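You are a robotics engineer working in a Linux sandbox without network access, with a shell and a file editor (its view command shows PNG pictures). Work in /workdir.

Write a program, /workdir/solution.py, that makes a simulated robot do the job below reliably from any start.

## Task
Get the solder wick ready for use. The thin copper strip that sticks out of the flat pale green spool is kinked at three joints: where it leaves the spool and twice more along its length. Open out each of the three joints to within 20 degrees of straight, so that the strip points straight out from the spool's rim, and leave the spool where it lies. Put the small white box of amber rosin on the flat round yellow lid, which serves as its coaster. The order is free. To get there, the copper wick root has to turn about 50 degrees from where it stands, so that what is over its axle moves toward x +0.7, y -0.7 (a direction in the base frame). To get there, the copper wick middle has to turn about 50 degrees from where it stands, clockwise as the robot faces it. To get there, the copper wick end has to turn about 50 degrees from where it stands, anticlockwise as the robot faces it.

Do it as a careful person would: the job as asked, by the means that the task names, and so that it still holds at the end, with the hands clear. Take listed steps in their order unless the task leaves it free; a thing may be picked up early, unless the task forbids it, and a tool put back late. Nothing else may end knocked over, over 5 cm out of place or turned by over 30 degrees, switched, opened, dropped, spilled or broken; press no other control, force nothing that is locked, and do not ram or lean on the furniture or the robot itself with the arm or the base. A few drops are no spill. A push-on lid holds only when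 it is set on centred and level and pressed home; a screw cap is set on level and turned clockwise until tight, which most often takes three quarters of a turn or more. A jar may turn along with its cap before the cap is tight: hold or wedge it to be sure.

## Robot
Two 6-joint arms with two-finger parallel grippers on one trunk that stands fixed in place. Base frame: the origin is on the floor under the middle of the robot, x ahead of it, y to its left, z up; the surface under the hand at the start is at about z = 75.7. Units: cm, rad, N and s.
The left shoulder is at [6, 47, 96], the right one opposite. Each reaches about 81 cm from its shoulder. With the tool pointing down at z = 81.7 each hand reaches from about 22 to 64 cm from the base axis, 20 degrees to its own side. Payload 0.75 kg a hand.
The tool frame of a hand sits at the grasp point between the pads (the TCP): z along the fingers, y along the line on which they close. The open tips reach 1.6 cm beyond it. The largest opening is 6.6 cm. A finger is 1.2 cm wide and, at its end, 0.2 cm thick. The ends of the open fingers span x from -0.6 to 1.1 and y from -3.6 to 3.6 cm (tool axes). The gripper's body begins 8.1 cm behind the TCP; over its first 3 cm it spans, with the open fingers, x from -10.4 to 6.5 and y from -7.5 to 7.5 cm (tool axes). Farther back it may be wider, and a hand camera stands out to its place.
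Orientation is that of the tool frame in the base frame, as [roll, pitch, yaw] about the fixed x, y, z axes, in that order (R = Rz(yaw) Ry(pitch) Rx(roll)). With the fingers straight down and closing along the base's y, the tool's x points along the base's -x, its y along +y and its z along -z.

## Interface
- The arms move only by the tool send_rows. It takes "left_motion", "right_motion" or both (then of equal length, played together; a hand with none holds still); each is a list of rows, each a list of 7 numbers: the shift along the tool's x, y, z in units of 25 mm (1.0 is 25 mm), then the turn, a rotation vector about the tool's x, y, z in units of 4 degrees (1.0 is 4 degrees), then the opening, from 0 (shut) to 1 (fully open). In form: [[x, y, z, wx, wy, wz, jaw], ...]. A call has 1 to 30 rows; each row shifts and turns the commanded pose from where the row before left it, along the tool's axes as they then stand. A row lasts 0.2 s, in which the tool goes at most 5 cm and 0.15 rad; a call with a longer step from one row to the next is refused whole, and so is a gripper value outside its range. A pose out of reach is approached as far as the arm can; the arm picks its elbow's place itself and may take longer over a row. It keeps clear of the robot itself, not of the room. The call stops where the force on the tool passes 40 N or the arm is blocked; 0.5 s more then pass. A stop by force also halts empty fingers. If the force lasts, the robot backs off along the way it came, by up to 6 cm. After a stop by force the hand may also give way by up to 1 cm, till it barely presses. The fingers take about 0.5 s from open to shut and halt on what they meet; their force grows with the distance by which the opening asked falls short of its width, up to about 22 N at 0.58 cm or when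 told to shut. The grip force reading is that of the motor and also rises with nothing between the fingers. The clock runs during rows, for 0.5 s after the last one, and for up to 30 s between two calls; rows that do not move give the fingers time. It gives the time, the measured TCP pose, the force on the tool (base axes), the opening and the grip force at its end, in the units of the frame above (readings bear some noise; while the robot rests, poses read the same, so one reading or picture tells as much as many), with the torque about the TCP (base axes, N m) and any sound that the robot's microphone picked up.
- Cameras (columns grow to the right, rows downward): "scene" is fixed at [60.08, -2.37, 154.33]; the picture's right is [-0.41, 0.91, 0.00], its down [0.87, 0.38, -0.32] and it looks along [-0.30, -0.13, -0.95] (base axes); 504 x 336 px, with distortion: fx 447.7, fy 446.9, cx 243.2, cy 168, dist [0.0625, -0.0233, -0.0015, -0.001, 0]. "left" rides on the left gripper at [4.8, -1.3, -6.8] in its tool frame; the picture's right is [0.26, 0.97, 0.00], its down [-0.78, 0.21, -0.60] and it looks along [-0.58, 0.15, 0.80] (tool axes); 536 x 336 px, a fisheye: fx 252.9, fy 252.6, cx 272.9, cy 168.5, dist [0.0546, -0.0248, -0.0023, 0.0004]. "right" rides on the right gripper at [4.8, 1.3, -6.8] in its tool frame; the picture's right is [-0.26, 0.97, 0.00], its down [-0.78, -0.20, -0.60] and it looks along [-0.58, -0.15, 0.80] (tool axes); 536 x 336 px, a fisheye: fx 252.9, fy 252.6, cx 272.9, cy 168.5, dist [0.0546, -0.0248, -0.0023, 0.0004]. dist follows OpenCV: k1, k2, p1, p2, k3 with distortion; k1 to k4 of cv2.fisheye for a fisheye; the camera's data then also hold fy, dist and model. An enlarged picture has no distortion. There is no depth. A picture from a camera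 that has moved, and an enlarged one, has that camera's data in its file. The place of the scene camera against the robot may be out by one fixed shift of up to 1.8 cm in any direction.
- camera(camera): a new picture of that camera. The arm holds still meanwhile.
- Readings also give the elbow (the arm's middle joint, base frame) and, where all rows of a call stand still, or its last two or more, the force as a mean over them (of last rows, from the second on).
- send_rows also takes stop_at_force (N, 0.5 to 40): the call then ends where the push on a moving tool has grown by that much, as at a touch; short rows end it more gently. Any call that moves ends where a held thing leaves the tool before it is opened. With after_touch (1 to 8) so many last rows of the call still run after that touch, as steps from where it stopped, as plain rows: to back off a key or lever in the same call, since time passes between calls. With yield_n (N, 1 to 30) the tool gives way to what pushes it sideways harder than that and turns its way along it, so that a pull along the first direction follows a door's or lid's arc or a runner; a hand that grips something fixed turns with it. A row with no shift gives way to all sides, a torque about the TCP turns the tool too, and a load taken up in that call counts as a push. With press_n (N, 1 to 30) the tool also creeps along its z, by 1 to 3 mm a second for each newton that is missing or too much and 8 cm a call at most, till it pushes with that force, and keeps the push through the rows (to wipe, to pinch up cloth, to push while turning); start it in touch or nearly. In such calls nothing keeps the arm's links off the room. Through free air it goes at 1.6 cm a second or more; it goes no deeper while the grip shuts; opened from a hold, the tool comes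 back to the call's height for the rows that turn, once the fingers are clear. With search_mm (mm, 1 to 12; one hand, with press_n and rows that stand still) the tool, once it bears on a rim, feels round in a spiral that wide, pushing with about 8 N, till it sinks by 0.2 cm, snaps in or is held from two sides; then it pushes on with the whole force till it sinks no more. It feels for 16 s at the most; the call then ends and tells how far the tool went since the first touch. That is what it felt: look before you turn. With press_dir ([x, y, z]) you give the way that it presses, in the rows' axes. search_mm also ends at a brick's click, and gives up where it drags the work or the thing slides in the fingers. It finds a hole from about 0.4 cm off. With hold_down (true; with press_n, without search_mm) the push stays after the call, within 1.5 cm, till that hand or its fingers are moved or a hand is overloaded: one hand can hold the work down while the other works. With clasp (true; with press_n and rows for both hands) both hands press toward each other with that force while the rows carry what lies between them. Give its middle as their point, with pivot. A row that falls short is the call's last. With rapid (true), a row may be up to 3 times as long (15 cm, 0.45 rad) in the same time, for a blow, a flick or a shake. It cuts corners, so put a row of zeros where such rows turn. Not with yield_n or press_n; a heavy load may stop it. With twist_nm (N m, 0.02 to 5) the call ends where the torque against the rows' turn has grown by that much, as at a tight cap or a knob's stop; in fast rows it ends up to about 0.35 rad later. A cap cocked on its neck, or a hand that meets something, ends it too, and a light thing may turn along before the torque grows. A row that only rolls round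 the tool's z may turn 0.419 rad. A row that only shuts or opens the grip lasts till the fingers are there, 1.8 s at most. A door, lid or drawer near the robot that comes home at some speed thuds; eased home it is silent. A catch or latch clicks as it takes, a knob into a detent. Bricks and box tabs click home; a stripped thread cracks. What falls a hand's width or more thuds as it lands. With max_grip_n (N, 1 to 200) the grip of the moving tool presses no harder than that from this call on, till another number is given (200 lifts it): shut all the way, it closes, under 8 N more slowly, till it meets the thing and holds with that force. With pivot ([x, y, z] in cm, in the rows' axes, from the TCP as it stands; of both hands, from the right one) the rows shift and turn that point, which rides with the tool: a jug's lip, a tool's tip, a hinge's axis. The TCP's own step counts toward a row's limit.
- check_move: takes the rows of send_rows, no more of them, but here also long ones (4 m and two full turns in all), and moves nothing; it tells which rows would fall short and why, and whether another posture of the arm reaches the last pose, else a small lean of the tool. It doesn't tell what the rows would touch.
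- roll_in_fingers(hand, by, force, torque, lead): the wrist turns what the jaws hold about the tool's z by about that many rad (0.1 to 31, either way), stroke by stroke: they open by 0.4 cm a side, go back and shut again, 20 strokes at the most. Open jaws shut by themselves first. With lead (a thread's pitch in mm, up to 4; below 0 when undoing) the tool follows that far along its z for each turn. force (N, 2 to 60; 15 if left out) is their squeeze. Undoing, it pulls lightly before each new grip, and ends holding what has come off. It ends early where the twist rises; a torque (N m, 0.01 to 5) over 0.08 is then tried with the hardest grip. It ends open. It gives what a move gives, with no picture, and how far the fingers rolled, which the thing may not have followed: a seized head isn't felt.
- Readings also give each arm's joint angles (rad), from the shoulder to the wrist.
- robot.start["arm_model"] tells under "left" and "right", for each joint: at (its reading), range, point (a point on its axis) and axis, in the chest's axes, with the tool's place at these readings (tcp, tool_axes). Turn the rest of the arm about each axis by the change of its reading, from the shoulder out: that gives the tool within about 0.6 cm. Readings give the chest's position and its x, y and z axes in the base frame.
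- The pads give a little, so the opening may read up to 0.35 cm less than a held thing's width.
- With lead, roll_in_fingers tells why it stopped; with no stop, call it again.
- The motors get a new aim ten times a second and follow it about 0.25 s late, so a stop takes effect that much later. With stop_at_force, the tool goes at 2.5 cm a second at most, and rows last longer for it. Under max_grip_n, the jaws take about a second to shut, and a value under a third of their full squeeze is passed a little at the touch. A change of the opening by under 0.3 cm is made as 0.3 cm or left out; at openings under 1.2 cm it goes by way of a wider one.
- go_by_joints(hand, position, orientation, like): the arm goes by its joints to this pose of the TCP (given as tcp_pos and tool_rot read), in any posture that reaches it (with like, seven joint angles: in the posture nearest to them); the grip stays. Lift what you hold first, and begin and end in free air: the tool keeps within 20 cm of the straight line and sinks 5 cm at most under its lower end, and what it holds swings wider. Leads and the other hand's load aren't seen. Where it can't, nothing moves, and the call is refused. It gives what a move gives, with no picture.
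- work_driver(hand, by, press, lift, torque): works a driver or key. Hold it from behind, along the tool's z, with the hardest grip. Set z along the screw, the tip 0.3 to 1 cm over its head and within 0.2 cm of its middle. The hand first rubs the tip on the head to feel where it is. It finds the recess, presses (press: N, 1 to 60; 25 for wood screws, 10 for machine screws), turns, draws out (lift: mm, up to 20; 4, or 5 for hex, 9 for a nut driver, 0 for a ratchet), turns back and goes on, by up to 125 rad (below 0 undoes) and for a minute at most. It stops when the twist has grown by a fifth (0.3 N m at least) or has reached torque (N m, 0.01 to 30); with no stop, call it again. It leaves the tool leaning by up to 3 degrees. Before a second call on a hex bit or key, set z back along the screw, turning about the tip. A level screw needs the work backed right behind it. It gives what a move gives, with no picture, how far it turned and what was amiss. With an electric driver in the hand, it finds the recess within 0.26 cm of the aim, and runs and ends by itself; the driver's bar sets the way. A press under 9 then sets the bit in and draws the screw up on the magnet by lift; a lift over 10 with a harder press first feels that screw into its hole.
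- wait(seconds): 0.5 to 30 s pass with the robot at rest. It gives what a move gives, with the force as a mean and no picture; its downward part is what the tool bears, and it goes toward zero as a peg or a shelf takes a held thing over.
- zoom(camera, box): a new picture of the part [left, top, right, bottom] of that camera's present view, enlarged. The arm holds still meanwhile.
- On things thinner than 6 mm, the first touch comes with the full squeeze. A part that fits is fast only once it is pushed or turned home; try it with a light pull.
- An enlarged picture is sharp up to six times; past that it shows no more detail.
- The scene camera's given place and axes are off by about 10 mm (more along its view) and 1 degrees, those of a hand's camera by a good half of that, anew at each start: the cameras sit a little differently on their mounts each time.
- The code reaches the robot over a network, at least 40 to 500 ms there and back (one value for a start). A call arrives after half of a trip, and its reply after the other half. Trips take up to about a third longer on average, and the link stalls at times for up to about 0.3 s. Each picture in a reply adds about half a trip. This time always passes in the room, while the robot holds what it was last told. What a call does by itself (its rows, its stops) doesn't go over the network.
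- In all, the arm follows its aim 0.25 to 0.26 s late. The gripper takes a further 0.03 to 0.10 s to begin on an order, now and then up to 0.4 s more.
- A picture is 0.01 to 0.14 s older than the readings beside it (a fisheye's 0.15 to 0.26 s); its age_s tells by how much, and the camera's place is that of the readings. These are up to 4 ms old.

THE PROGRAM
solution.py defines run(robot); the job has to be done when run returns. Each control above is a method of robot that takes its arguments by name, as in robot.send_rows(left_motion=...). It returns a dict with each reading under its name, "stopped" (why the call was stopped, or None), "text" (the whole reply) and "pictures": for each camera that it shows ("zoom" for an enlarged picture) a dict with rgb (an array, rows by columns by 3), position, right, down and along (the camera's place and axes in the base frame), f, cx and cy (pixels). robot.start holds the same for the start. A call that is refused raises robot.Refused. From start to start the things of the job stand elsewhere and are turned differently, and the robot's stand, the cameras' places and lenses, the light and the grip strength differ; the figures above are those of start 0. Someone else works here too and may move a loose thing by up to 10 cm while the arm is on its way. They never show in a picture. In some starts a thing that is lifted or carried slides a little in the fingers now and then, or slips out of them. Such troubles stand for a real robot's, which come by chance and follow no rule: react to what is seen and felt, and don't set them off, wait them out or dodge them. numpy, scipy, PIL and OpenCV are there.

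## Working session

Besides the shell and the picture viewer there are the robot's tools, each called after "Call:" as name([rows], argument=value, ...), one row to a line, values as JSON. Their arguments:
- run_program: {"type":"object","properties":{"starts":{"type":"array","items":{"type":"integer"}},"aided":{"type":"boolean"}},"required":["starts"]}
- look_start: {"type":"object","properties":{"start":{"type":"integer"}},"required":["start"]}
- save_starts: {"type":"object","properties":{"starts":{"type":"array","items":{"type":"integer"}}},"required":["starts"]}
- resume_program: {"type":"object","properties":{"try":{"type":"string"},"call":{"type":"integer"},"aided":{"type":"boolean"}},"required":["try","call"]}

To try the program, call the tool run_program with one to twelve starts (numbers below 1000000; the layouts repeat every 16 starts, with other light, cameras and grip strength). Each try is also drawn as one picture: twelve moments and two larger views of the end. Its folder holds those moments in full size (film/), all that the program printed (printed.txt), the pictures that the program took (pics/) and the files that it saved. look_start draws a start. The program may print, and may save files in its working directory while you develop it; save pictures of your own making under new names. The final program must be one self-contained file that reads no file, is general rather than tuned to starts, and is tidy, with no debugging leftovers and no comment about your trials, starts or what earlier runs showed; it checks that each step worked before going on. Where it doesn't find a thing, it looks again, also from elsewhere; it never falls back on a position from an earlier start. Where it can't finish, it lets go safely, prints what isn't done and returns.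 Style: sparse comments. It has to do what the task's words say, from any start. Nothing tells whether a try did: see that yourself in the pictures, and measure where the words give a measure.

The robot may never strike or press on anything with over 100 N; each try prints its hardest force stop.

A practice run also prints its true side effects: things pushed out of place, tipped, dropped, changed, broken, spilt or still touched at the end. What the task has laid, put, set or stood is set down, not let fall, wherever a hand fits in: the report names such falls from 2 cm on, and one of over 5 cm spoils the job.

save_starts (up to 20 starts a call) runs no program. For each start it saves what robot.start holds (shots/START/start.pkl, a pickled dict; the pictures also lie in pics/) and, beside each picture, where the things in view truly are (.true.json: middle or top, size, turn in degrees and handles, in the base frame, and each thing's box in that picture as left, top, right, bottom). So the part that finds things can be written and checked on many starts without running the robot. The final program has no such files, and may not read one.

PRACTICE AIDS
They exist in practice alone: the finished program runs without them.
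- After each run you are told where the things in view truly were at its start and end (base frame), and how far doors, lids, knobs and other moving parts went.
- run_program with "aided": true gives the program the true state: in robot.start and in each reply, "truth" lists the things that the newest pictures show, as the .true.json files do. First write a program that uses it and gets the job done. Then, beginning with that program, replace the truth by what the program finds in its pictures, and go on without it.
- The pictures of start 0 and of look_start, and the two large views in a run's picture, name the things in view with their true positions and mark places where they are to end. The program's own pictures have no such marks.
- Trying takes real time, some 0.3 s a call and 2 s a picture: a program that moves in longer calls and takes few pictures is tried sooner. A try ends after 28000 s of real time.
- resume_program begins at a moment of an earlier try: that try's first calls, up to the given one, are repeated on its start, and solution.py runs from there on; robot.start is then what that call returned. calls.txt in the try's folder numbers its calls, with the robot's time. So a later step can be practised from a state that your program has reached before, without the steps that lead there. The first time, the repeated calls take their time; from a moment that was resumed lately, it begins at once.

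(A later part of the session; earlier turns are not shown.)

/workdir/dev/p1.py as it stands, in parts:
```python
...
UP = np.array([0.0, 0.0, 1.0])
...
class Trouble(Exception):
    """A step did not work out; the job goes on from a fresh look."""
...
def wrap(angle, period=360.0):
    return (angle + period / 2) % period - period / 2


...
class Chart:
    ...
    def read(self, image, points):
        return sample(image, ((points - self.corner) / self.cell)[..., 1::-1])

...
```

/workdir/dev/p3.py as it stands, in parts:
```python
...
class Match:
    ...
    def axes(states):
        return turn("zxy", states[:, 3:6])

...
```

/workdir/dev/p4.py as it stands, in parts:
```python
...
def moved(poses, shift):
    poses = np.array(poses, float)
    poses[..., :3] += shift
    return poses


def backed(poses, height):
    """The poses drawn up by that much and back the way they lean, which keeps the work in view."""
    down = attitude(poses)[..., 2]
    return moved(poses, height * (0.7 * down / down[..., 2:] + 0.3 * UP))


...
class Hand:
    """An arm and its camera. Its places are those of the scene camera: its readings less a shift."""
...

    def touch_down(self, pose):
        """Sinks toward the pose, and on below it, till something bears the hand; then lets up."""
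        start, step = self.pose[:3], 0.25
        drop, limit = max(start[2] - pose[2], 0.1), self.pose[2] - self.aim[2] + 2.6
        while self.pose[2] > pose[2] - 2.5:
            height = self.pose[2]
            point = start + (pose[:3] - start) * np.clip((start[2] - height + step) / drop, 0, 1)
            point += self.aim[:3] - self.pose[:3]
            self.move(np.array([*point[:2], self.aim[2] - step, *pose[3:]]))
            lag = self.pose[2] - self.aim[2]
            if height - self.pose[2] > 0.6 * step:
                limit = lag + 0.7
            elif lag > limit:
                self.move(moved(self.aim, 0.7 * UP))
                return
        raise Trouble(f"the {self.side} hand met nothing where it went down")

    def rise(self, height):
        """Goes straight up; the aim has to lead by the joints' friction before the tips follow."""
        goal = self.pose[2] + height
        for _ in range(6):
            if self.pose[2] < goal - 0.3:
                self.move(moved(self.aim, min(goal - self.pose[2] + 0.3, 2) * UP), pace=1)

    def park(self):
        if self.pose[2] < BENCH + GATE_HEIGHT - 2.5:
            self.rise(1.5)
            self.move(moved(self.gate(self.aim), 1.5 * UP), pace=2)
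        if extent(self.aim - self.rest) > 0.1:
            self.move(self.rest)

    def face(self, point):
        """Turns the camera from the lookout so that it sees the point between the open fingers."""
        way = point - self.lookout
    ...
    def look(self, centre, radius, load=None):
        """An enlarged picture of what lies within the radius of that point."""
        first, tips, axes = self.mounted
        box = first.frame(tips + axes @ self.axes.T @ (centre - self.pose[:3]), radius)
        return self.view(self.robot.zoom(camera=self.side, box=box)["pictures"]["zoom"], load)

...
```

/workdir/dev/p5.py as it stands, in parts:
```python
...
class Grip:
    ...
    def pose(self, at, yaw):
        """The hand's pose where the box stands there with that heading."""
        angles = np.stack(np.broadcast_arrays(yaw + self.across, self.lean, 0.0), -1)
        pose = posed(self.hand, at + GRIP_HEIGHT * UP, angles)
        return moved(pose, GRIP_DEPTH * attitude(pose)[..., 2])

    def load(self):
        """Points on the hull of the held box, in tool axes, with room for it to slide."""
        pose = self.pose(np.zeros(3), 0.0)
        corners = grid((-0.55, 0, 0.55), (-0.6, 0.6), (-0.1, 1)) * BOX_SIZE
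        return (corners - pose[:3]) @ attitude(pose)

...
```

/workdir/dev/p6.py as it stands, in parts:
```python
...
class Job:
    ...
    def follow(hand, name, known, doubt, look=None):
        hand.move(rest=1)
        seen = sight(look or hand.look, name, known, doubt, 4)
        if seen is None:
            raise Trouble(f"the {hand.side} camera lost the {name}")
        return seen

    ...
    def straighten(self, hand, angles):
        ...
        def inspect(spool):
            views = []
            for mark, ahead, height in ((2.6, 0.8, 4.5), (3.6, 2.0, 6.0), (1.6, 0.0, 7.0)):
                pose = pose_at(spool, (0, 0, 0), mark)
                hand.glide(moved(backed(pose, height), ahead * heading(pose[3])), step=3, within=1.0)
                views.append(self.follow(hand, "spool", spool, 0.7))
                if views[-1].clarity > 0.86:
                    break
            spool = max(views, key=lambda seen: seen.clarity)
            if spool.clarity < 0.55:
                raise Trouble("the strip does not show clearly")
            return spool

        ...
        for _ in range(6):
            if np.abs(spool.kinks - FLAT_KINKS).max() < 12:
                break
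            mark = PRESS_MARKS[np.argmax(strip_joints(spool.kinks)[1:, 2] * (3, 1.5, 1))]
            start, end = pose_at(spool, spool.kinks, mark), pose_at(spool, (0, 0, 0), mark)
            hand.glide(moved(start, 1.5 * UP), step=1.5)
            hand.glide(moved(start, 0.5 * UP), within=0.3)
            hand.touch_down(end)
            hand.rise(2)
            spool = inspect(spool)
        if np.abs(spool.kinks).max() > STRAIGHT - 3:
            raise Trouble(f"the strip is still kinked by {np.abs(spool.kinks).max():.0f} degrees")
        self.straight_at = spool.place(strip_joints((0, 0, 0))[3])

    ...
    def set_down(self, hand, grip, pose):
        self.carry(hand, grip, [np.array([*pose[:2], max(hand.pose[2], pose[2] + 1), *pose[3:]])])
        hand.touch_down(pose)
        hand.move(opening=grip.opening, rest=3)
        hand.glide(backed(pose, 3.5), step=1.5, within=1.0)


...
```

```bash
cd /workdir/dev; cat > d2.py <<'EOF'


# dev: logging only
import pickle
np.set_printoptions(precision=2, suppress=True, linewidth=160)
LOG, TRUTH, LINES = [], {}, []
NAMES = {'spool': 'solder wick spool', 'lid': 'flux tub lid', 'box': 'rosin box'}


class Spy:
    def __init__(self, robot):
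        self.r, self.start, self.Refused, self.n, self.clock, self.force = robot, robot.start, robot.Refused, 0, 0, None
    def __getattr__(self, n):
        f = getattr(self.r, n)
        def g(**k):
            r = f(**k); self.n += 1; self.clock = r.get('clock', self.clock)
            tr = r.get('truth') or []
            if isinstance(tr, dict): tr = tr.get('things', tr)
            for t in tr: TRUTH[t['name']] = t
            if n == 'send_rows':
                self.force = r[list(k)[0].split('_')[0] + '_contact_force']
                if r['stopped']: note('STOP', r['stopped'])
            if r.get('pictures'): self.last = list(r['pictures'].values())[0]
            return r
        return g


def note(*a):
    LINES.append(f'{SPY.n:3d} ' + ' '.join(f'{x:.2f}' if isinstance(x, (float, np.floating)) else str(x) for x in a))


_sight = sight
def sight(look, name, guess, doubt, yaw_doubt):
    views = []
    def spy(*a):
        views.append(look(*a)); return views[0]
    r = _sight(spy, name, guess, doubt, yaw_doubt); v = views[0]
    LOG.append(dict(n=SPY.n, name=name, pic=SPY.last, at=v.at, pivot=v.pivot, hidden=np.packbits(v.hidden), guess=dict(guess.__dict__), doubt=doubt, yaw_doubt=yaw_doubt, result=r and dict(r.__dict__)))
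    tk = [TRUTH.get('copper wick ' + n, {}).get('now') for n in ('root', 'middle', 'end')] if TRUTH and name == 'spool' and v.pivot is not None else ''
    if r is None: note('sight', len(LOG) - 1, name, 'scene' if v.pivot is None else 'hand', 'NONE')
    else: note('sight', len(LOG) - 1, name, *(['scene', r.at, round(r.yaw)] if v.pivot is None else ['hand', r.at - guess.at, round(wrap(r.yaw - guess.yaw))]), *([r.clarity, r.kinks.round(0), tk] if name == 'spool' and v.pivot is not None else []))
    return r


def traced(cls, name, say):
    f = getattr(cls, name)
    def g(self, *a, **k):
        r = f(self, *a, **k); note(name, *say(self, a, r)); return r
    setattr(cls, name, g)

traced(Hand, 'touch_down', lambda h, a, r: [h.pose[:3] - a[0][:3], 'lag', h.pose[2] - h.aim[2] + 0.7, 'F', SPY.force, 'w', h.width])
traced(Hand, 'align', lambda h, a, r: [h.side, a[0], h.shift])
traced(Job, 'choose', lambda j, a, r: [r[0], r[1].side, *([r[2]] if len(r) == 3 else [r[2].width, r[2].across, r[2].lean, r[3]])])
_move = Hand.move
def move(self, *p, **k):
    _move(self, *p, **k)
    if k.get('rest') == 4: note('grasp', self.width, self.pose[:3] - self.goal[:3])
Hand.move = move
_glide = Hand.glide
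def glide(self, pose, **k):
    self.goal = pose; _glide(self, pose, **k)
    if k.get('within') == 0.3: note('glide', self.pose[:3] - pose[:3])
Hand.glide = glide
_print = print
def print(*a):
    note('>>', *a); _print(f'[{SPY.n}]', *a)
_run = run
def run(robot):
    global SPY
    SPY = Spy(robot); del LOG[:], LINES[:]
    try:
        _run(SPY)
    finally:
        pickle.dump(LOG, open('log.pkl', 'wb')); open('trace.txt', 'w').write('\n'.join(LINES) + '\n')
EOF
./mk.sh p1.py p2.py p3.py p4.py p5.py p6.py d2.py
```

```text
1185 /workdir/solution.py
```

Call:
run_program(starts=[3,12], aided=true)

```text
start 3: the program ran to its end; ended at 227 s after 168 calls; force stops 0; side effects: none; picture: runs/014_start3/film.png
truly, at the start (base frame, cm): rosin box middle [40.9, -5.8, 76.1], turned -147.0 degrees; flux tub lid middle [54.1, 5.0, 75.4], turned -90.0 degrees; flux paste tub middle [45.4, -25.1, 77.8], turned -159.0 degrees; dust blower middle [41.8, -34.7, 78.8]; microscope head middle [41.2, -40.0, 104.8], slid to -0.0 (shut -2.0, open 2.0); solder wick spool middle [47.0, -1.0, 75.4], turned -90.0 degrees; battery cell pack middle [58.0, -29.4, 78.2], turned -90.0 degrees; heat tape roll middle [56.9, -29.5, 77.0], turned -90.0 degrees; microscope cord middle [63.3, -31.9, 85.1]; grey chip middle [44.6, -44.2, 76.1], turned -94.0 degrees; ports drawer middle [68.4, -2.1, 86.1], slid to 0.0 (shut 0.0, open 9.5); green chip middle [45.8, -45.6, 76.1], turned -94.0 degrees; solder paste jar middle [41.6, -48.0, 77.5], turned 10.0 degrees; keys drawer middle [68.4, -2.1, 81.4], slid to 0.0 (shut 0.0, open 9.5); paste jar lid middle [48.5, -48.1, 76.4], turned -90.0 degrees; motors drawer middle [68.4, 4.6, 86.1], slid to 0.0 (shut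 0.0, open 9.5)
truly, at the end (base frame, cm): rosin box middle [53.6, 5.5, 77.0], turned -141.0 degrees; flux tub lid middle [53.7, 5.4, 75.4], turned -89.0 degrees; zoom knob middle [37.2, -42.3, 99.7], turned to 0.0 degrees (shut 0.0, open 270.0); microscope head middle [41.2, -40.0, 104.8], slid to -0.0 (shut -2.0, open 2.0); ring light thumbscrew middle [38.8, -44.3, 97.1], turned to -0.0 degrees (shut 0.0, open 360.0); dust blower middle [41.8, -34.7, 78.8]; flux paste tub middle [45.4, -25.1, 77.8], turned -159.0 degrees; ring light switch middle [47.9, -36.2, 102.3], turned to 44.0 degrees (shut 0.0, open 44.0)
truly, parts that move: microscope head slides from -20 (shut) to 20 (open) mm: -0 at the start, -0 to -0 on the way, -0 at the end; ports drawer slides from 0 (shut) to 95 (open) mm: 0 at the start, 0 to 0 on the way, 0 at the end; keys drawer slides from 0 (shut) to 95 (open) mm: 0 at the start, 0 to 0 on the way, 0 at the end; motors drawer slides from 0 (shut) to 95 (open) mm: 0 at the start, 0 to 0 on the way, 0 at the end; speakers drawer slides from 0 (shut) to 95 (open) mm: 0 at the start, 0 to 0 on the way, 0 at the end; cameras drawer slides from 0 (shut) to 95 (open) mm: 0 at the start, 0 to 0 on the way, 0 at the end; shields drawer slides from 0 (shut) to 95 (open) mm: 0 at the start, 0 to 0 on the way, 0 at the end; chips drawer slides from 0 (shut) to 95 (open) mm: 0 at the start, 0 to 0 on the way, 0 at the end
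[168] The strip is straight and the box stands on the lid.

start 12: the program ran to its end; ended at 150 s after 136 calls; force stops 0; side effects: none; picture: runs/014_start12/film.png
truly, at the start (base frame, cm): copper wick root middle [43.5, -13.2, 75.9], turned to 49.9 degrees (shut -60.0, open 60.0); copper wick middle middle [44.4, -14.2, 76.5], turned to -50.0 degrees (shut -60.0, open 60.0); copper wick end middle [45.3, -15.2, 77.2], turned to 50.0 degrees (shut -60.0, open 60.0); rosin box middle [42.5, -17.6, 76.1], turned -67.0 degrees; flux tub lid middle [51.1, -5.0, 75.4], turned -90.0 degrees; microscope head middle [36.2, -50.0, 104.8], slid to -0.0 (shut -2.0, open 2.0); zoom knob middle [32.2, -52.3, 99.7], turned to 0.0 degrees (shut 0.0, open 270.0); solder wick spool middle [42.0, -11.0, 75.4], turned -90.0 degrees; speakers drawer middle [65.4, 1.3, 86.1], slid to 0.0 (shut 0.0, open 9.5); cameras drawer middle [65.4, 8.0, 86.1], slid to 0.0 (shut 0.0, open 9.5); motors drawer middle [65.4, -5.4, 86.1], slid to 0.0 (shut 0.0, open 9.5); shields drawer middle [65.4, 1.3, 81.4], slid to 0.0 (shut 0.0, open 9.5); chips drawer middle [65.4, 8.0, 81.4], slid to 0.0 (shut 0.0, open 9.5); flux paste tub middle [34.6, -36.1, 77.8], turned -6.0 degrees; trays drawer middle [65.4, -5.4, 81.4], slid to 0.0 (shut 0.0, open 9.5); parts cabinet middle [66.2, -2.0, 82.2], turned -90.0 degrees
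truly, at the end (base frame, cm): copper wick root middle [42.6, -13.9, 75.2], turned to -7.4 degrees (shut -60.0, open 60.0); copper wick middle middle [43.7, -15.0, 75.1], turned to 5.1 degrees (shut -60.0, open 60.0); copper wick end middle [44.8, -16.4, 75.0], turned to 2.2 degrees (shut -60.0, open 60.0); rosin box middle [50.5, -5.3, 77.0], turned -2.0 degrees; flux tub lid middle [50.5, -5.2, 75.4], turned -90.0 degrees; flux paste tub middle [34.6, -36.1, 77.8], turned -6.0 degrees; solder wick spool middle [41.0, -11.4, 75.4], turned -91.0 degrees; microscope head middle [36.2, -50.0, 104.8], slid to -0.0 (shut -2.0, open 2.0); dust blower middle [36.8, -44.6, 78.8]; ring light switch middle [43.0, -46.1, 102.3], turned to 44.0 degrees (shut 0.0, open 44.0)
truly, parts that move: copper wick root turns from -60 (shut) to 60 (open) degrees: 49.9 at the start, -10.2 to 49.9 on the way, -7.4 at the end; copper wick middle turns from -60 (shut) to 60 (open) degrees: -50 at the start, -50.3 to 11.6 on the way, 5.1 at the end; copper wick end turns from -60 (shut) to 60 (open) degrees: 50 at the start, 2.2 to 50 on the way, 2.2 at the end; microscope head slides from -20 (shut) to 20 (open) mm: -0 at the start, -0 to -0 on the way, -0 at the end; zoom knob turns from 0 (shut) to 270 (open) degrees: 0 at the start, 0 to 0 on the way, 0 at the end; speakers drawer slides from 0 (shut) to 95 (open) mm: 0 at the start, 0 to 0 on the way, 0 at the end; cameras drawer slides from 0 (shut) to 95 (open) mm: 0 at the start, 0 to 0 on the way, 0 at the end; motors drawer slides from 0 (shut) to 95 (open) mm: 0 at the start, 0 to 0 on the way, 0 at the end
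[136] The strip is straight and the box stands on the lid.
```

```bash
cd /workdir/runs; cat 014_start3/trace.txt; echo; cat 014_start12/trace.txt
```

```text
  4 sight 0 spool scene [46.89 -1.57 75.  ] -45
  5 sight 1 lid scene [53.84  4.39 75.  ] 0
  6 sight 2 box scene [40.88 -6.28 75.  ] -147
 11 sight 3 spool hand [-0.16  1.21  0.49] 1 0.82 [ 49. -53.  56.] [49.9, -50.0, 50.0]
 11 align right [-0.16  1.21  0.49] [-0.16  1.21  0.49]
 12 choose 1.18 right [ 90.  10. -12.]
 14 sight 4 spool hand [ 0.31 -0.37 -0.06] 0 0.87 [ 54. -53.  51.] [49.9, -50.0, 50.0]
 14 align right [ 0.31 -0.37 -0.06] [0.15 0.84 0.43]
 19 sight 5 spool hand [ 0.08  0.03 -0.1 ] 1 0.92 [ 52. -53.  54.] [49.9, -50.0, 50.0]
 23 glide [ 0.03 -0.04  0.02]
 34 touch_down [ 0.12  0.1  -0.31] lag 1.37 F [-2.1, -1.1, 5.5] w 0.00
 42 sight 6 spool hand [-0.16  0.23  0.03] 1 0.78 [-9. 11. 51.] [-9.5, 9.4, 49.8]
 47 sight 7 spool hand [-0.12  0.16  0.01] 1 0.95 [-10.  11.  52.] [-9.5, 9.4, 49.8]
 53 glide [0.14 0.03 0.09]
 60 touch_down [0.08 0.07 0.37] lag 0.22 F [9.2, 9.9, -1.4] w 0.00
 67 sight 8 spool hand [ 0.11 -0.1   0.02] 0 0.73 [-6.  8. 32.] [-8.0, 6.2, 31.4]
 70 sight 9 spool hand [ 0.18 -0.16  0.03] 1 0.94 [-9.  8. 32.] [-8.0, 6.2, 31.4]
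 77 glide [0.08 0.03 0.05]
 88 touch_down [ 0.14  0.11 -0.35] lag 1.10 F [18.5, 19.5, 5.0] w 0.00
 96 sight 10 spool hand [-0.04  0.08 -0.02] 1 0.72 [-8.  7. -0.] [-7.4, 5.2, 2.1]
 99 sight 11 spool hand [ 0.01  0.03 -0.01] 1 0.95 [-10.   9.   1.] [-7.4, 5.2, 2.1]
105 sight 12 spool scene [46.92 -1.49 75.  ] -42
106 sight 13 lid scene [53.84  4.39 75.  ] 0
107 sight 14 box scene [40.9  -6.31 75.  ] -147
114 sight 15 spool hand [-0.31 -0.03  0.22] -2 0.69 [-6.  2.  4.] [-7.4, 5.2, 2.1]
114 align left [-0.31 -0.03  0.22] [-0.31 -0.03  0.22]
115 choose 1.71 left 4.80 90 33 [53.84  4.39 75.9 ]
117 sight 16 box hand [0.23 0.19 0.22] 0
117 align left [0.23 0.19 0.22] [-0.08  0.16  0.44]
122 sight 17 box hand [ 0.2  -0.    0.03] 0
125 sight 18 box hand [0.1  0.09 0.07] -2
131 glide [-0.01  0.03 -0.04]
132 grasp 4.77 [ 0.07 -0.06  0.01]
145 sight 19 lid hand [0.6  0.37 0.24] 0
157 touch_down [ 0.15 -0.05 -0.11] lag 1.46 F [-2.4, 0.9, 2.6] w 4.77
166 sight 20 spool scene [46.92 -1.49 75.  ] -42
167 sight 21 lid scene [53.43  4.77 75.  ] 0
168 sight 22 box scene [53.33  4.92 75.9 ] -141
168 >> The strip is straight and the box stands on the lid.

  4 sight 0 spool scene [ 43.24 -12.86  75.  ] -46
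  5 sight 1 lid scene [52.3  -6.97 75.  ] 0
  6 sight 2 box scene [ 43.66 -19.4   75.  ] -67
 11 sight 3 spool hand [-2.2   0.04 -0.  ] -4 0.83 [ 52. -57.  58.] [49.9, -50.0, 50.0]
 11 align right [-2.2   0.04 -0.  ] [-2.2   0.04 -0.  ]
 12 choose 0.23 right [ 90.   0. -12.]
 14 sight 4 spool hand [ 0.88  1.04 -0.  ] -5 0.83 [ 51. -53.  55.] [49.9, -50.0, 50.0]
 14 align right [ 0.88  1.04 -0.  ] [-1.32  1.08 -0.01]
 19 sight 5 spool hand [-0.01  0.24  0.03] 1 0.94 [ 51. -57.  58.] [49.9, -50.0, 50.0]
 23 glide [-0.09  0.05 -0.01]
 36 touch_down [ 0.09 -0.05 -0.51] lag 1.44 F [-3.7, -2.9, 11.1] w 0.00
 43 sight 6 spool hand [-0.7   0.11  0.04] 0 0.95 [-10.  10.  57.] [-9.9, 9.9, 49.8]
 49 glide [ 0.   -0.06  0.08]
 64 touch_down [ 0.15 -0.06 -0.56] lag 1.53 F [9.8, 6.2, 9.3] w 0.00
 72 sight 7 spool hand [-0.43 -0.45  0.01] -1 0.92 [-7.  5.  3.] [-7.4, 5.1, 2.2]
 79 sight 8 spool scene [ 42.25 -13.28  75.  ] -46
 80 sight 9 lid scene [52.3  -6.97 75.  ] 0
 81 sight 10 box scene [ 43.18 -19.77  75.  ] -62
 81 choose 0.98 right 2.00 0 30 [52.3  -6.97 75.9 ]
 83 sight 11 box hand [-0.94 -1.04 -0.56] -5
 83 align right [-0.94 -1.04 -0.56] [-2.26  0.04 -0.57]
 88 sight 12 box hand [0.28 0.18 0.06] -1
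 91 sight 13 box hand [-0.06 -0.05 -0.08] -1
 96 glide [-0.04 -0.01  0.02]
 97 grasp 1.94 [ 0.05 -0.05 -0.02]
111 sight 14 lid hand [ 1.45 -0.22  0.03] 0
125 touch_down [ 0.15 -0.07 -0.17] lag 1.43 F [1.4, 0.0, 6.3] w 1.92
134 sight 15 spool scene [ 42.25 -13.28  75.  ] -46
135 sight 16 lid scene [51.7  -7.14 75.  ] 0
136 sight 17 box scene [51.61 -7.28 75.9 ] -2
136 >> The strip is straight and the box stands on the lid.
```

View /workdir/runs/014_start3/film.png

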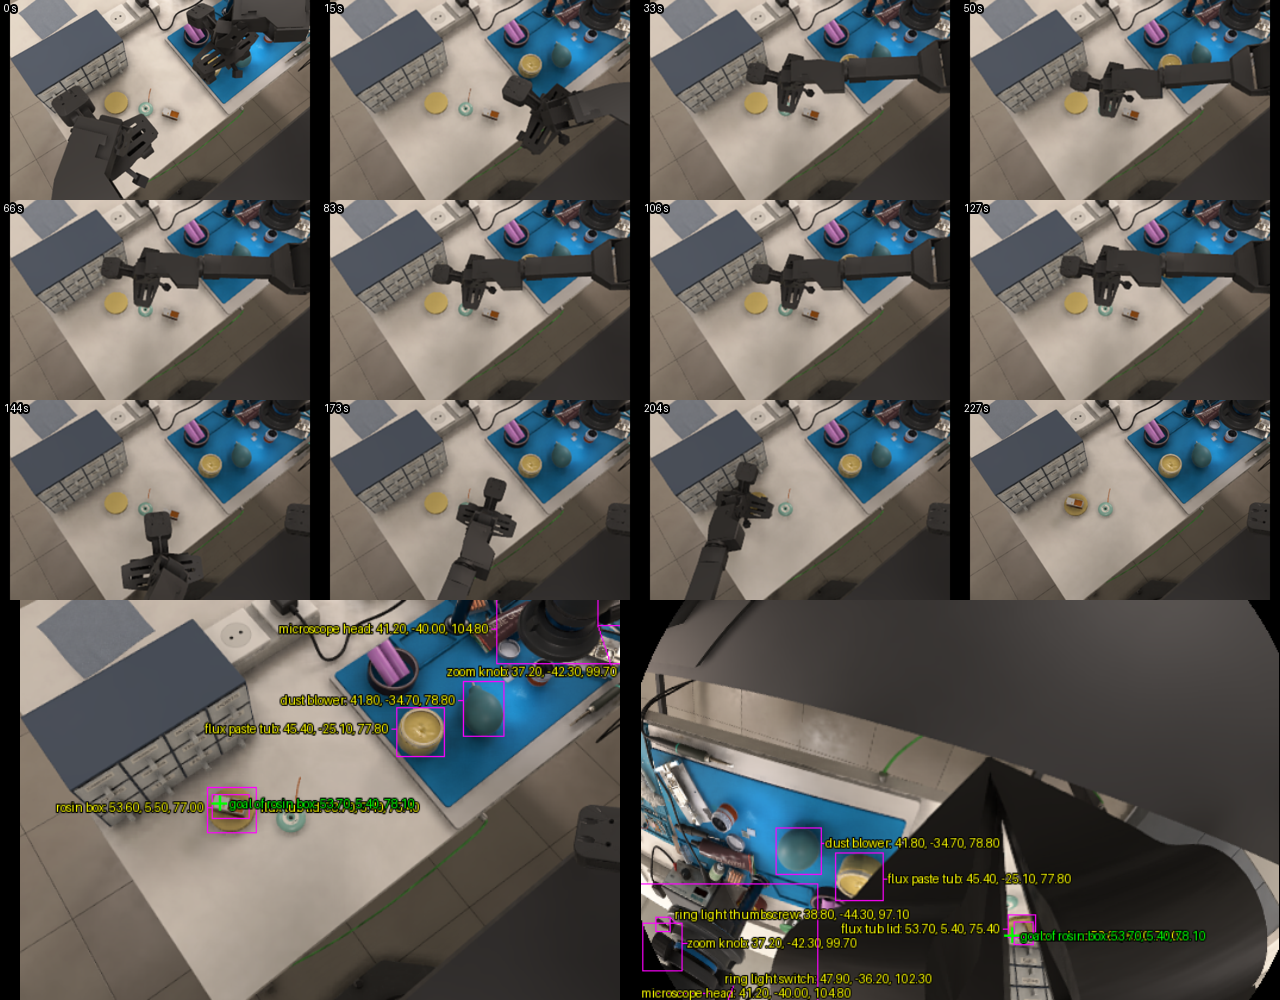

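```bash
cd /workdir/dev; python3 - <<'EOF'
s=open('d2.py').read()
s=s.replace("    _move(self, *p, **k)\n","    _move(self, *p, **k)\n    STEPS.append((SPY.n, self.side, self.pose + [*self.shift, 0, 0, 0], self.aim + [*self.shift, 0, 0, 0], np.array(SPY.force), self.width, self.upper_arm + self.forearm - np.linalg.norm(self.pose[:3] - self.length * self.axes[:, 2] - self.shoulder)))\n")
s=s.replace("LOG, TRUTH, LINES = [], {}, []","LOG, TRUTH, LINES, STEPS = [], {}, [], []")
s=s.replace("del LOG[:], LINES[:]","del LOG[:], LINES[:], STEPS[:]")
s=s.replace("        pickle.dump(LOG,","        top = max(STEPS, key=lambda s: np.linalg.norm(s[4])); note('max force', top[0], top[4], 'spare', top[6]); pickle.dump(STEPS, open('steps.pkl', 'wb'))\n        pickle.dump(LOG,")
open('d2.py','w').write(s)
EOF
./mk.sh p1.py p2.py p3.py p4.py p5.py p6.py d2.py
cat > st.py <<'EOF'
import sys,pickle,glob,numpy as np
np.set_printoptions(precision=2, suppress=True, linewidth=160, sign=' ', floatmode='fixed')
S=pickle.load(open(f'/workdir/runs/{sys.argv[1]}/steps.pkl','rb'))
for rng in sys.argv[2:]:
    a,b=map(int,rng.split('-')); p0=None
    for n,side,p,aim,F,w,spare in S:
        if a<=n<=b:
            if p0 is None: p0=p; print(side,p,'spare %.1f'%spare)
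            print(n,(p-p0)[:3],(p-aim)[3:].round(1).tolist(),'lag',(p-aim)[:3],'F',F.round(0).astype(int).tolist())
EOF
head -5 ../runs/014_start12/calls.txt
```

```text
1187 /workdir/solution.py
1 4.0 s send_rows
2 7.6 s send_rows
3 7.7 s camera
4 7.8 s zoom
5 8.7 s zoom
```

Call:
run_program(starts=[12])

```text
start 12: the program ran to its end; ended at 150 s after 136 calls; force stops 0; side effects: none; picture: runs/015_start12/film.png
truly, at the start (base frame, cm): copper wick root middle [43.5, -13.2, 75.9], turned to 49.9 degrees (shut -60.0, open 60.0); copper wick middle middle [44.4, -14.2, 76.5], turned to -50.0 degrees (shut -60.0, open 60.0); copper wick end middle [45.3, -15.2, 77.2], turned to 50.0 degrees (shut -60.0, open 60.0); rosin box middle [42.5, -17.6, 76.1], turned -67.0 degrees; flux tub lid middle [51.1, -5.0, 75.4], turned -90.0 degrees; microscope head middle [36.2, -50.0, 104.8], slid to -0.0 (shut -2.0, open 2.0); zoom knob middle [32.2, -52.3, 99.7], turned to 0.0 degrees (shut 0.0, open 270.0); solder wick spool middle [42.0, -11.0, 75.4], turned -90.0 degrees; speakers drawer middle [65.4, 1.3, 86.1], slid to 0.0 (shut 0.0, open 9.5); cameras drawer middle [65.4, 8.0, 86.1], slid to 0.0 (shut 0.0, open 9.5); motors drawer middle [65.4, -5.4, 86.1], slid to 0.0 (shut 0.0, open 9.5); shields drawer middle [65.4, 1.3, 81.4], slid to 0.0 (shut 0.0, open 9.5); chips drawer middle [65.4, 8.0, 81.4], slid to 0.0 (shut 0.0, open 9.5); flux paste tub middle [34.6, -36.1, 77.8], turned -6.0 degrees; trays drawer middle [65.4, -5.4, 81.4], slid to 0.0 (shut 0.0, open 9.5); parts cabinet middle [66.2, -2.0, 82.2], turned -90.0 degrees
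truly, at the end (base frame, cm): copper wick root middle [42.2, -14.2, 75.2], turned to -8.5 degrees (shut -60.0, open 60.0); copper wick middle middle [43.3, -15.4, 75.1], turned to 7.3 degrees (shut -60.0, open 60.0); copper wick end middle [44.3, -16.7, 75.0], turned to 1.0 degrees (shut -60.0, open 60.0); rosin box middle [50.5, -5.3, 77.0], turned -2.0 degrees; flux tub lid middle [50.5, -5.2, 75.4], turned -90.0 degrees; flux paste tub middle [34.6, -36.1, 77.8], turned -6.0 degrees; solder wick spool middle [40.7, -11.7, 75.4], turned -93.0 degrees; microscope head middle [36.2, -50.0, 104.8], slid to -0.0 (shut -2.0, open 2.0); dust blower middle [36.8, -44.6, 78.8]; ring light switch middle [43.0, -46.1, 102.3], turned to 44.0 degrees (shut 0.0, open 44.0)
truly, parts that move: copper wick root turns from -60 (shut) to 60 (open) degrees: 49.9 at the start, -9.9 to 49.9 on the way, -8.5 at the end; copper wick middle turns from -60 (shut) to 60 (open) degrees: -50 at the start, -50.4 to 11.2 on the way, 7.3 at the end; copper wick end turns from -60 (shut) to 60 (open) degrees: 50 at the start, 1 to 50 on the way, 1 at the end; microscope head slides from -20 (shut) to 20 (open) mm: -0 at the start, -0 to -0 on the way, -0 at the end; zoom knob turns from 0 (shut) to 270 (open) degrees: 0 at the start, 0 to 0 on the way, 0 at the end; speakers drawer slides from 0 (shut) to 95 (open) mm: 0 at the start, 0 to 0 on the way, 0 at the end; cameras drawer slides from 0 (shut) to 95 (open) mm: 0 at the start, 0 to 0 on the way, 0 at the end; motors drawer slides from 0 (shut) to 95 (open) mm: 0 at the start, 0 to 0 on the way, 0 at the end
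[136] The strip is straight and the box stands on the lid.
```

```bash
cd /workdir/dev; python3 st.py 015_start12 23-42 110-131; tail -1 ../runs/015_start12/trace.txt
```

```text
right [ 43.77 -14.38  77.85  40.03   0.40  -6.11] spare 10.6
23 [ 0.00  0.00  0.00] [0.1, 0.4, -0.1] lag [ 0.38 -0.02  0.47] F [6, 4, 5]
24 [ 0.06  0.10 -0.42] [0.2, 0.6, 0.0] lag [ 0.30  0.10  0.69] F [2, 2, 6]
25 [ 0.05  0.07 -0.72] [0.2, 0.5, 0.0] lag [ 0.23  0.16  0.64] F [-2, -1, 6]
26 [ 0.14 -0.06 -1.06] [0.1, 0.5, 0.0] lag [ 0.17  0.17  0.55] F [-2, 0, 6]
27 [ 0.27 -0.19 -1.29] [-0.1, 0.4, 0.0] lag [ 0.16  0.15  0.57] F [-2, -2, 5]
28 [ 0.30 -0.24 -1.61] [-0.1, 0.3, 0.0] lag [ 0.12  0.15  0.50] F [-5, -1, 5]
29 [ 0.40 -0.36 -1.91] [-0.1, 0.3, 0.0] lag [ 0.10  0.12  0.45] F [-4, -3, 5]
30 [ 0.51 -0.40 -2.14] [-0.1, 0.4, 0.0] lag [ 0.12  0.14  0.47] F [-4, -2, 6]
31 [ 0.65 -0.37 -2.28] [-0.0, 0.7, 0.1] lag [ 0.24  0.25  0.58] F [2, 3, 6]
32 [ 0.68 -0.41 -2.45] [-0.0, 0.8, 0.1] lag [ 0.40  0.32  0.66] F [3, 4, 5]
33 [ 0.52 -0.59 -2.78] [0.1, 0.7, 0.0] lag [ 0.39  0.20  0.58] F [4, 5, 6]
34 [ 0.52 -0.59 -2.81] [0.1, 0.7, 0.0] lag [ 0.38  0.09  0.80] F [-3, -2, 9]
35 [ 0.54 -0.59 -2.83] [0.1, 0.7, -0.1] lag [ 0.39 -0.03  1.03] F [-10, -9, 12]
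36 [ 0.60 -0.57 -2.82] [0.0, 0.8, -0.2] lag [ 0.46 -0.12  1.29] F [-13, -12, 14]
37 [ 0.61 -0.55 -2.79] [-0.0, 0.6, -0.2] lag [ 0.46 -0.11  0.62] F [-14, -14, 6]
38 [ 0.03 -0.96 -2.75] [-0.2, -1.4, -0.2] lag [-0.11 -0.52 -1.34] F [0, 0, -7]
39 [-0.21 -1.14 -1.27] [-0.2, -1.9, -0.2] lag [-0.35 -0.70 -1.86] F [3, 2, -9]
40 [-0.24 -1.19 -0.53] [-0.2, -2.1, -0.2] lag [-0.38 -0.74 -1.89] F [0, -2, -9]
41 [ 0.46 -0.54  1.05] [-0.1, -1.9, -0.2] lag [-0.42 -0.64 -1.66] F [-3, -4, -8]
42 [ 1.36  0.27  2.89] [0.0, -1.0, -0.2] lag [-0.29 -0.26 -0.93] F [-10, -7, -4]
right [ 49.44  -8.26  77.68 -13.33  30.02  -0.61] spare 7.6
110 [ 0.00  0.00  0.00] [0.1, 0.0, -0.6] lag [-0.05 -0.17  0.15] F [-14, -16, 4]
111 [ 0.93  1.28 -0.18] [-0.2, 0.2, -0.4] lag [-0.03 -0.13  0.03] F [-14, -16, 5]
112 [ 0.98  1.30 -0.18] [-0.2, 0.2, -0.4] lag [ 0.02 -0.11  0.03] F [-14, -15, 4]
114 [ 2.40  1.17 -0.04] [-0.2, 0.3, 0.0] lag [ 0.02  0.01  0.17] F [-16, -18, 4]
115 [ 2.39  1.13 -0.36] [-0.1, 0.2, -0.2] lag [ 0.01 -0.01  0.10] F [-16, -16, 3]
116 [ 2.40  1.10 -0.47] [-0.1, 0.1, -0.2] lag [ 0.01 -0.04  0.24] F [-10, -10, 5]
117 [ 2.41  1.13 -0.64] [-0.2, 0.2, -0.1] lag [ 0.03 -0.02  0.32] F [-8, -8, 6]
118 [ 2.40  1.11 -0.98] [-0.2, 0.1, -0.2] lag [ 0.03 -0.02  0.23] F [-10, -10, 6]
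119 [ 2.40  1.13 -1.21] [-0.2, 0.2, -0.1] lag [ 0.03  0.04  0.25] F [-9, -10, 6]
120 [ 2.53  1.22 -1.19] [-0.3, 0.4, 0.3] lag [ 0.16  0.20  0.52] F [-1, 1, 5]
121 [ 2.40  1.03 -1.59] [-0.3, 0.3, 0.2] lag [ 0.15  0.18  0.37] F [4, 7, 4]
122 [ 2.49  1.03 -1.58] [-0.3, 0.6, 0.3] lag [ 0.24  0.15  0.63] F [5, 6, 5]
123 [ 2.51  1.04 -1.58] [-0.5, 0.6, 0.4] lag [ 0.35  0.14  0.88] F [-2, -1, 8]
124 [ 2.55  1.04 -1.59] [-0.7, 0.8, 0.6] lag [ 0.50  0.13  1.12] F [-2, -3, 9]
125 [ 2.55  1.07 -1.60] [-0.2, 0.7, 0.4] lag [ 0.50  0.16  0.41] F [0, 0, 3]
126 [ 2.40  0.95 -1.83] [-0.1, 0.5, 0.2] lag [ 0.35  0.04  0.18] F [6, 5, 1]
127 [ 1.92  0.77 -1.84] [0.1, 0.1, -0.7] lag [ 0.34 -0.24 -1.11] F [16, 15, -5]
128 [ 1.15  0.83 -0.22] [0.6, -0.6, -1.7] lag [ 0.02 -0.55 -2.06] F [13, 13, -9]
129 [ 0.76  0.97  1.53] [1.0, -1.0, -2.4] lag [-0.22 -0.82 -2.55] F [0, -1, -9]
130 [ 0.81  1.01  3.33] [1.0, -1.0, -2.5] lag [-0.17 -0.78 -2.55] F [1, -2, -9]
131 [-1.09  0.82  5.23] [0.8, -0.8, -2.1] lag [ 0.08 -0.48 -1.96] F [16, 20, -4]
136 max force 131 [16.3 20.4 -4.5] spare 7.82
```

```bash
cd /workdir/dev; python3 - <<'EOF'
s=open('p4.py').read()
a=s.index("    def touch_down("); b=s.index("    def park(")
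s=s[:a]+'''    def touch_down(self, pose):
        """Sinks toward the pose, and on below it, till something bears the hand; then lets up."""
        start, step = self.pose[:3], 0.25
        drop, free_lag = max(start[2] - pose[2], 0.1), self.pose[2] - self.aim[2] + 1.7
        while self.pose[2] > pose[2] - 2.5:
            height = self.pose[2]
            point = start + (pose[:3] - start) * np.clip((start[2] - height + step) / drop, 0, 1)
            point += self.aim[:3] - self.pose[:3]
            self.move(np.array([*point[:2], self.aim[2] - step, *pose[3:]]))
            lag = self.pose[2] - self.aim[2]
            if height - self.pose[2] > 0.6 * step:
                free_lag = lag
            elif lag > free_lag + (1.2 if self.pose[2] > pose[2] + 0.1 else 0.65):
                self.move(moved(self.aim, (lag - free_lag + 0.5) * self.upward()))
                return
        raise Trouble(f"the {self.side} hand met nothing where it went down")

    def upward(self):
        """The way that the shoulder alone lifts the tips; aimed straight up, they drag toward it."""
        span = self.pose[:3] - self.shoulder
        return UP - span * (1, 1, 0) * span[2] / (span[:2] @ span[:2])

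    def rise(self, height):
        """Goes straight up; the aim has to lead by the joints' friction before the tips follow."""
        start = self.pose[:3]
        for _ in range(12):
            risen = self.pose[2] - start[2]
            if risen > height - 0.2:
                return
            step = 0.5 * self.upward() if risen < 0.3 else min(height - risen, 1.5) * UP
            self.move(moved(self.aim, step + (start - self.pose[:3]) * (1, 1, 0)))

'''+s[b:]
open('p4.py','w').write(s)
s=open('p6.py').read()
s=s.replace("((2.6, 0.8, 4.5), (3.6, 2.0, 6.0), (1.6, 0.0, 7.0))","((2.8, 1.4, 5.0), (3.8, 2.5, 6.5), (1.6, 0.5, 7.5))")
s=s.replace("            hand.rise(2)\n","            hand.rise(1.5)\n")
s=s.replace("        hand.glide(backed(pose, 3.5), step=1.5, within=1.0)\n","        hand.rise(1.5)\n        hand.glide(backed(pose, 3.5), step=1.5, within=1.0)\n")
open('p6.py','w').write(s)
s=open('d2.py').read()
s=s.replace("'lag', h.pose[2] - h.aim[2] + 0.7","'lag', h.pose[2] - h.aim[2]")
open('d2.py','w').write(s)
EOF
./mk.sh p1.py p2.py p3.py p4.py p5.py p6.py d2.py
cat > rs.py <<'EOF'
import sys,re,glob,pickle,numpy as np
np.set_printoptions(precision=1, suppress=True, linewidth=200)
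for d in sorted(glob.glob(f'/workdir/runs/{sys.argv[1]}*_start*'),key=lambda d:(d.split('/')[-1][:3],int(d.split('start')[-1]))):
    try: L=pickle.load(open(d+'/log.pkl','rb')); T=open(d+'/trace.txt').read().splitlines()
    except Exception as e: print(d,e); continue
    sc=lambda n:[l['result'] for l in L if l['name']==n and l['pivot'] is None and l['result']]
    sp,lid,box=sc('spool'),sc('lid'),sc('box')
    k=[l['result'] for l in L if l['name']=='spool' and l['pivot'] is not None and l['result'] and l['doubt']<1]
    al=[np.hypot(*map(float,re.findall(r'-?\d+\.\d*',t.split('[')[1])[:2])) for t in T if ' align ' in t]
    print(d.split('/')[-1],'spool %.1f/%.0f lid %.1f off %.1f'%(np.linalg.norm(sp[-1]['at']-sp[0]['at']),sp[-1]['yaw']-sp[0]['yaw'],np.linalg.norm(lid[-1]['at']-lid[0]['at']),np.linalg.norm((box[-1]['at']-lid[-1]['at'])[:2])),
      'kinks',k[-1]['kinks'].round(0) if k else None,'looks',len(k),'touch',sum('touch_down' in t for t in T),'align',np.array(al),'F %.0f'%np.linalg.norm(list(map(float,re.findall(r'-?\d+\.\d*',T[-1].split('[')[1].split(']')[0])))),'spare',T[-1].split()[-1],'NONE',sum('NONE' in t for t in T))
EOF
```

```text
1196 /workdir/solution.py
```

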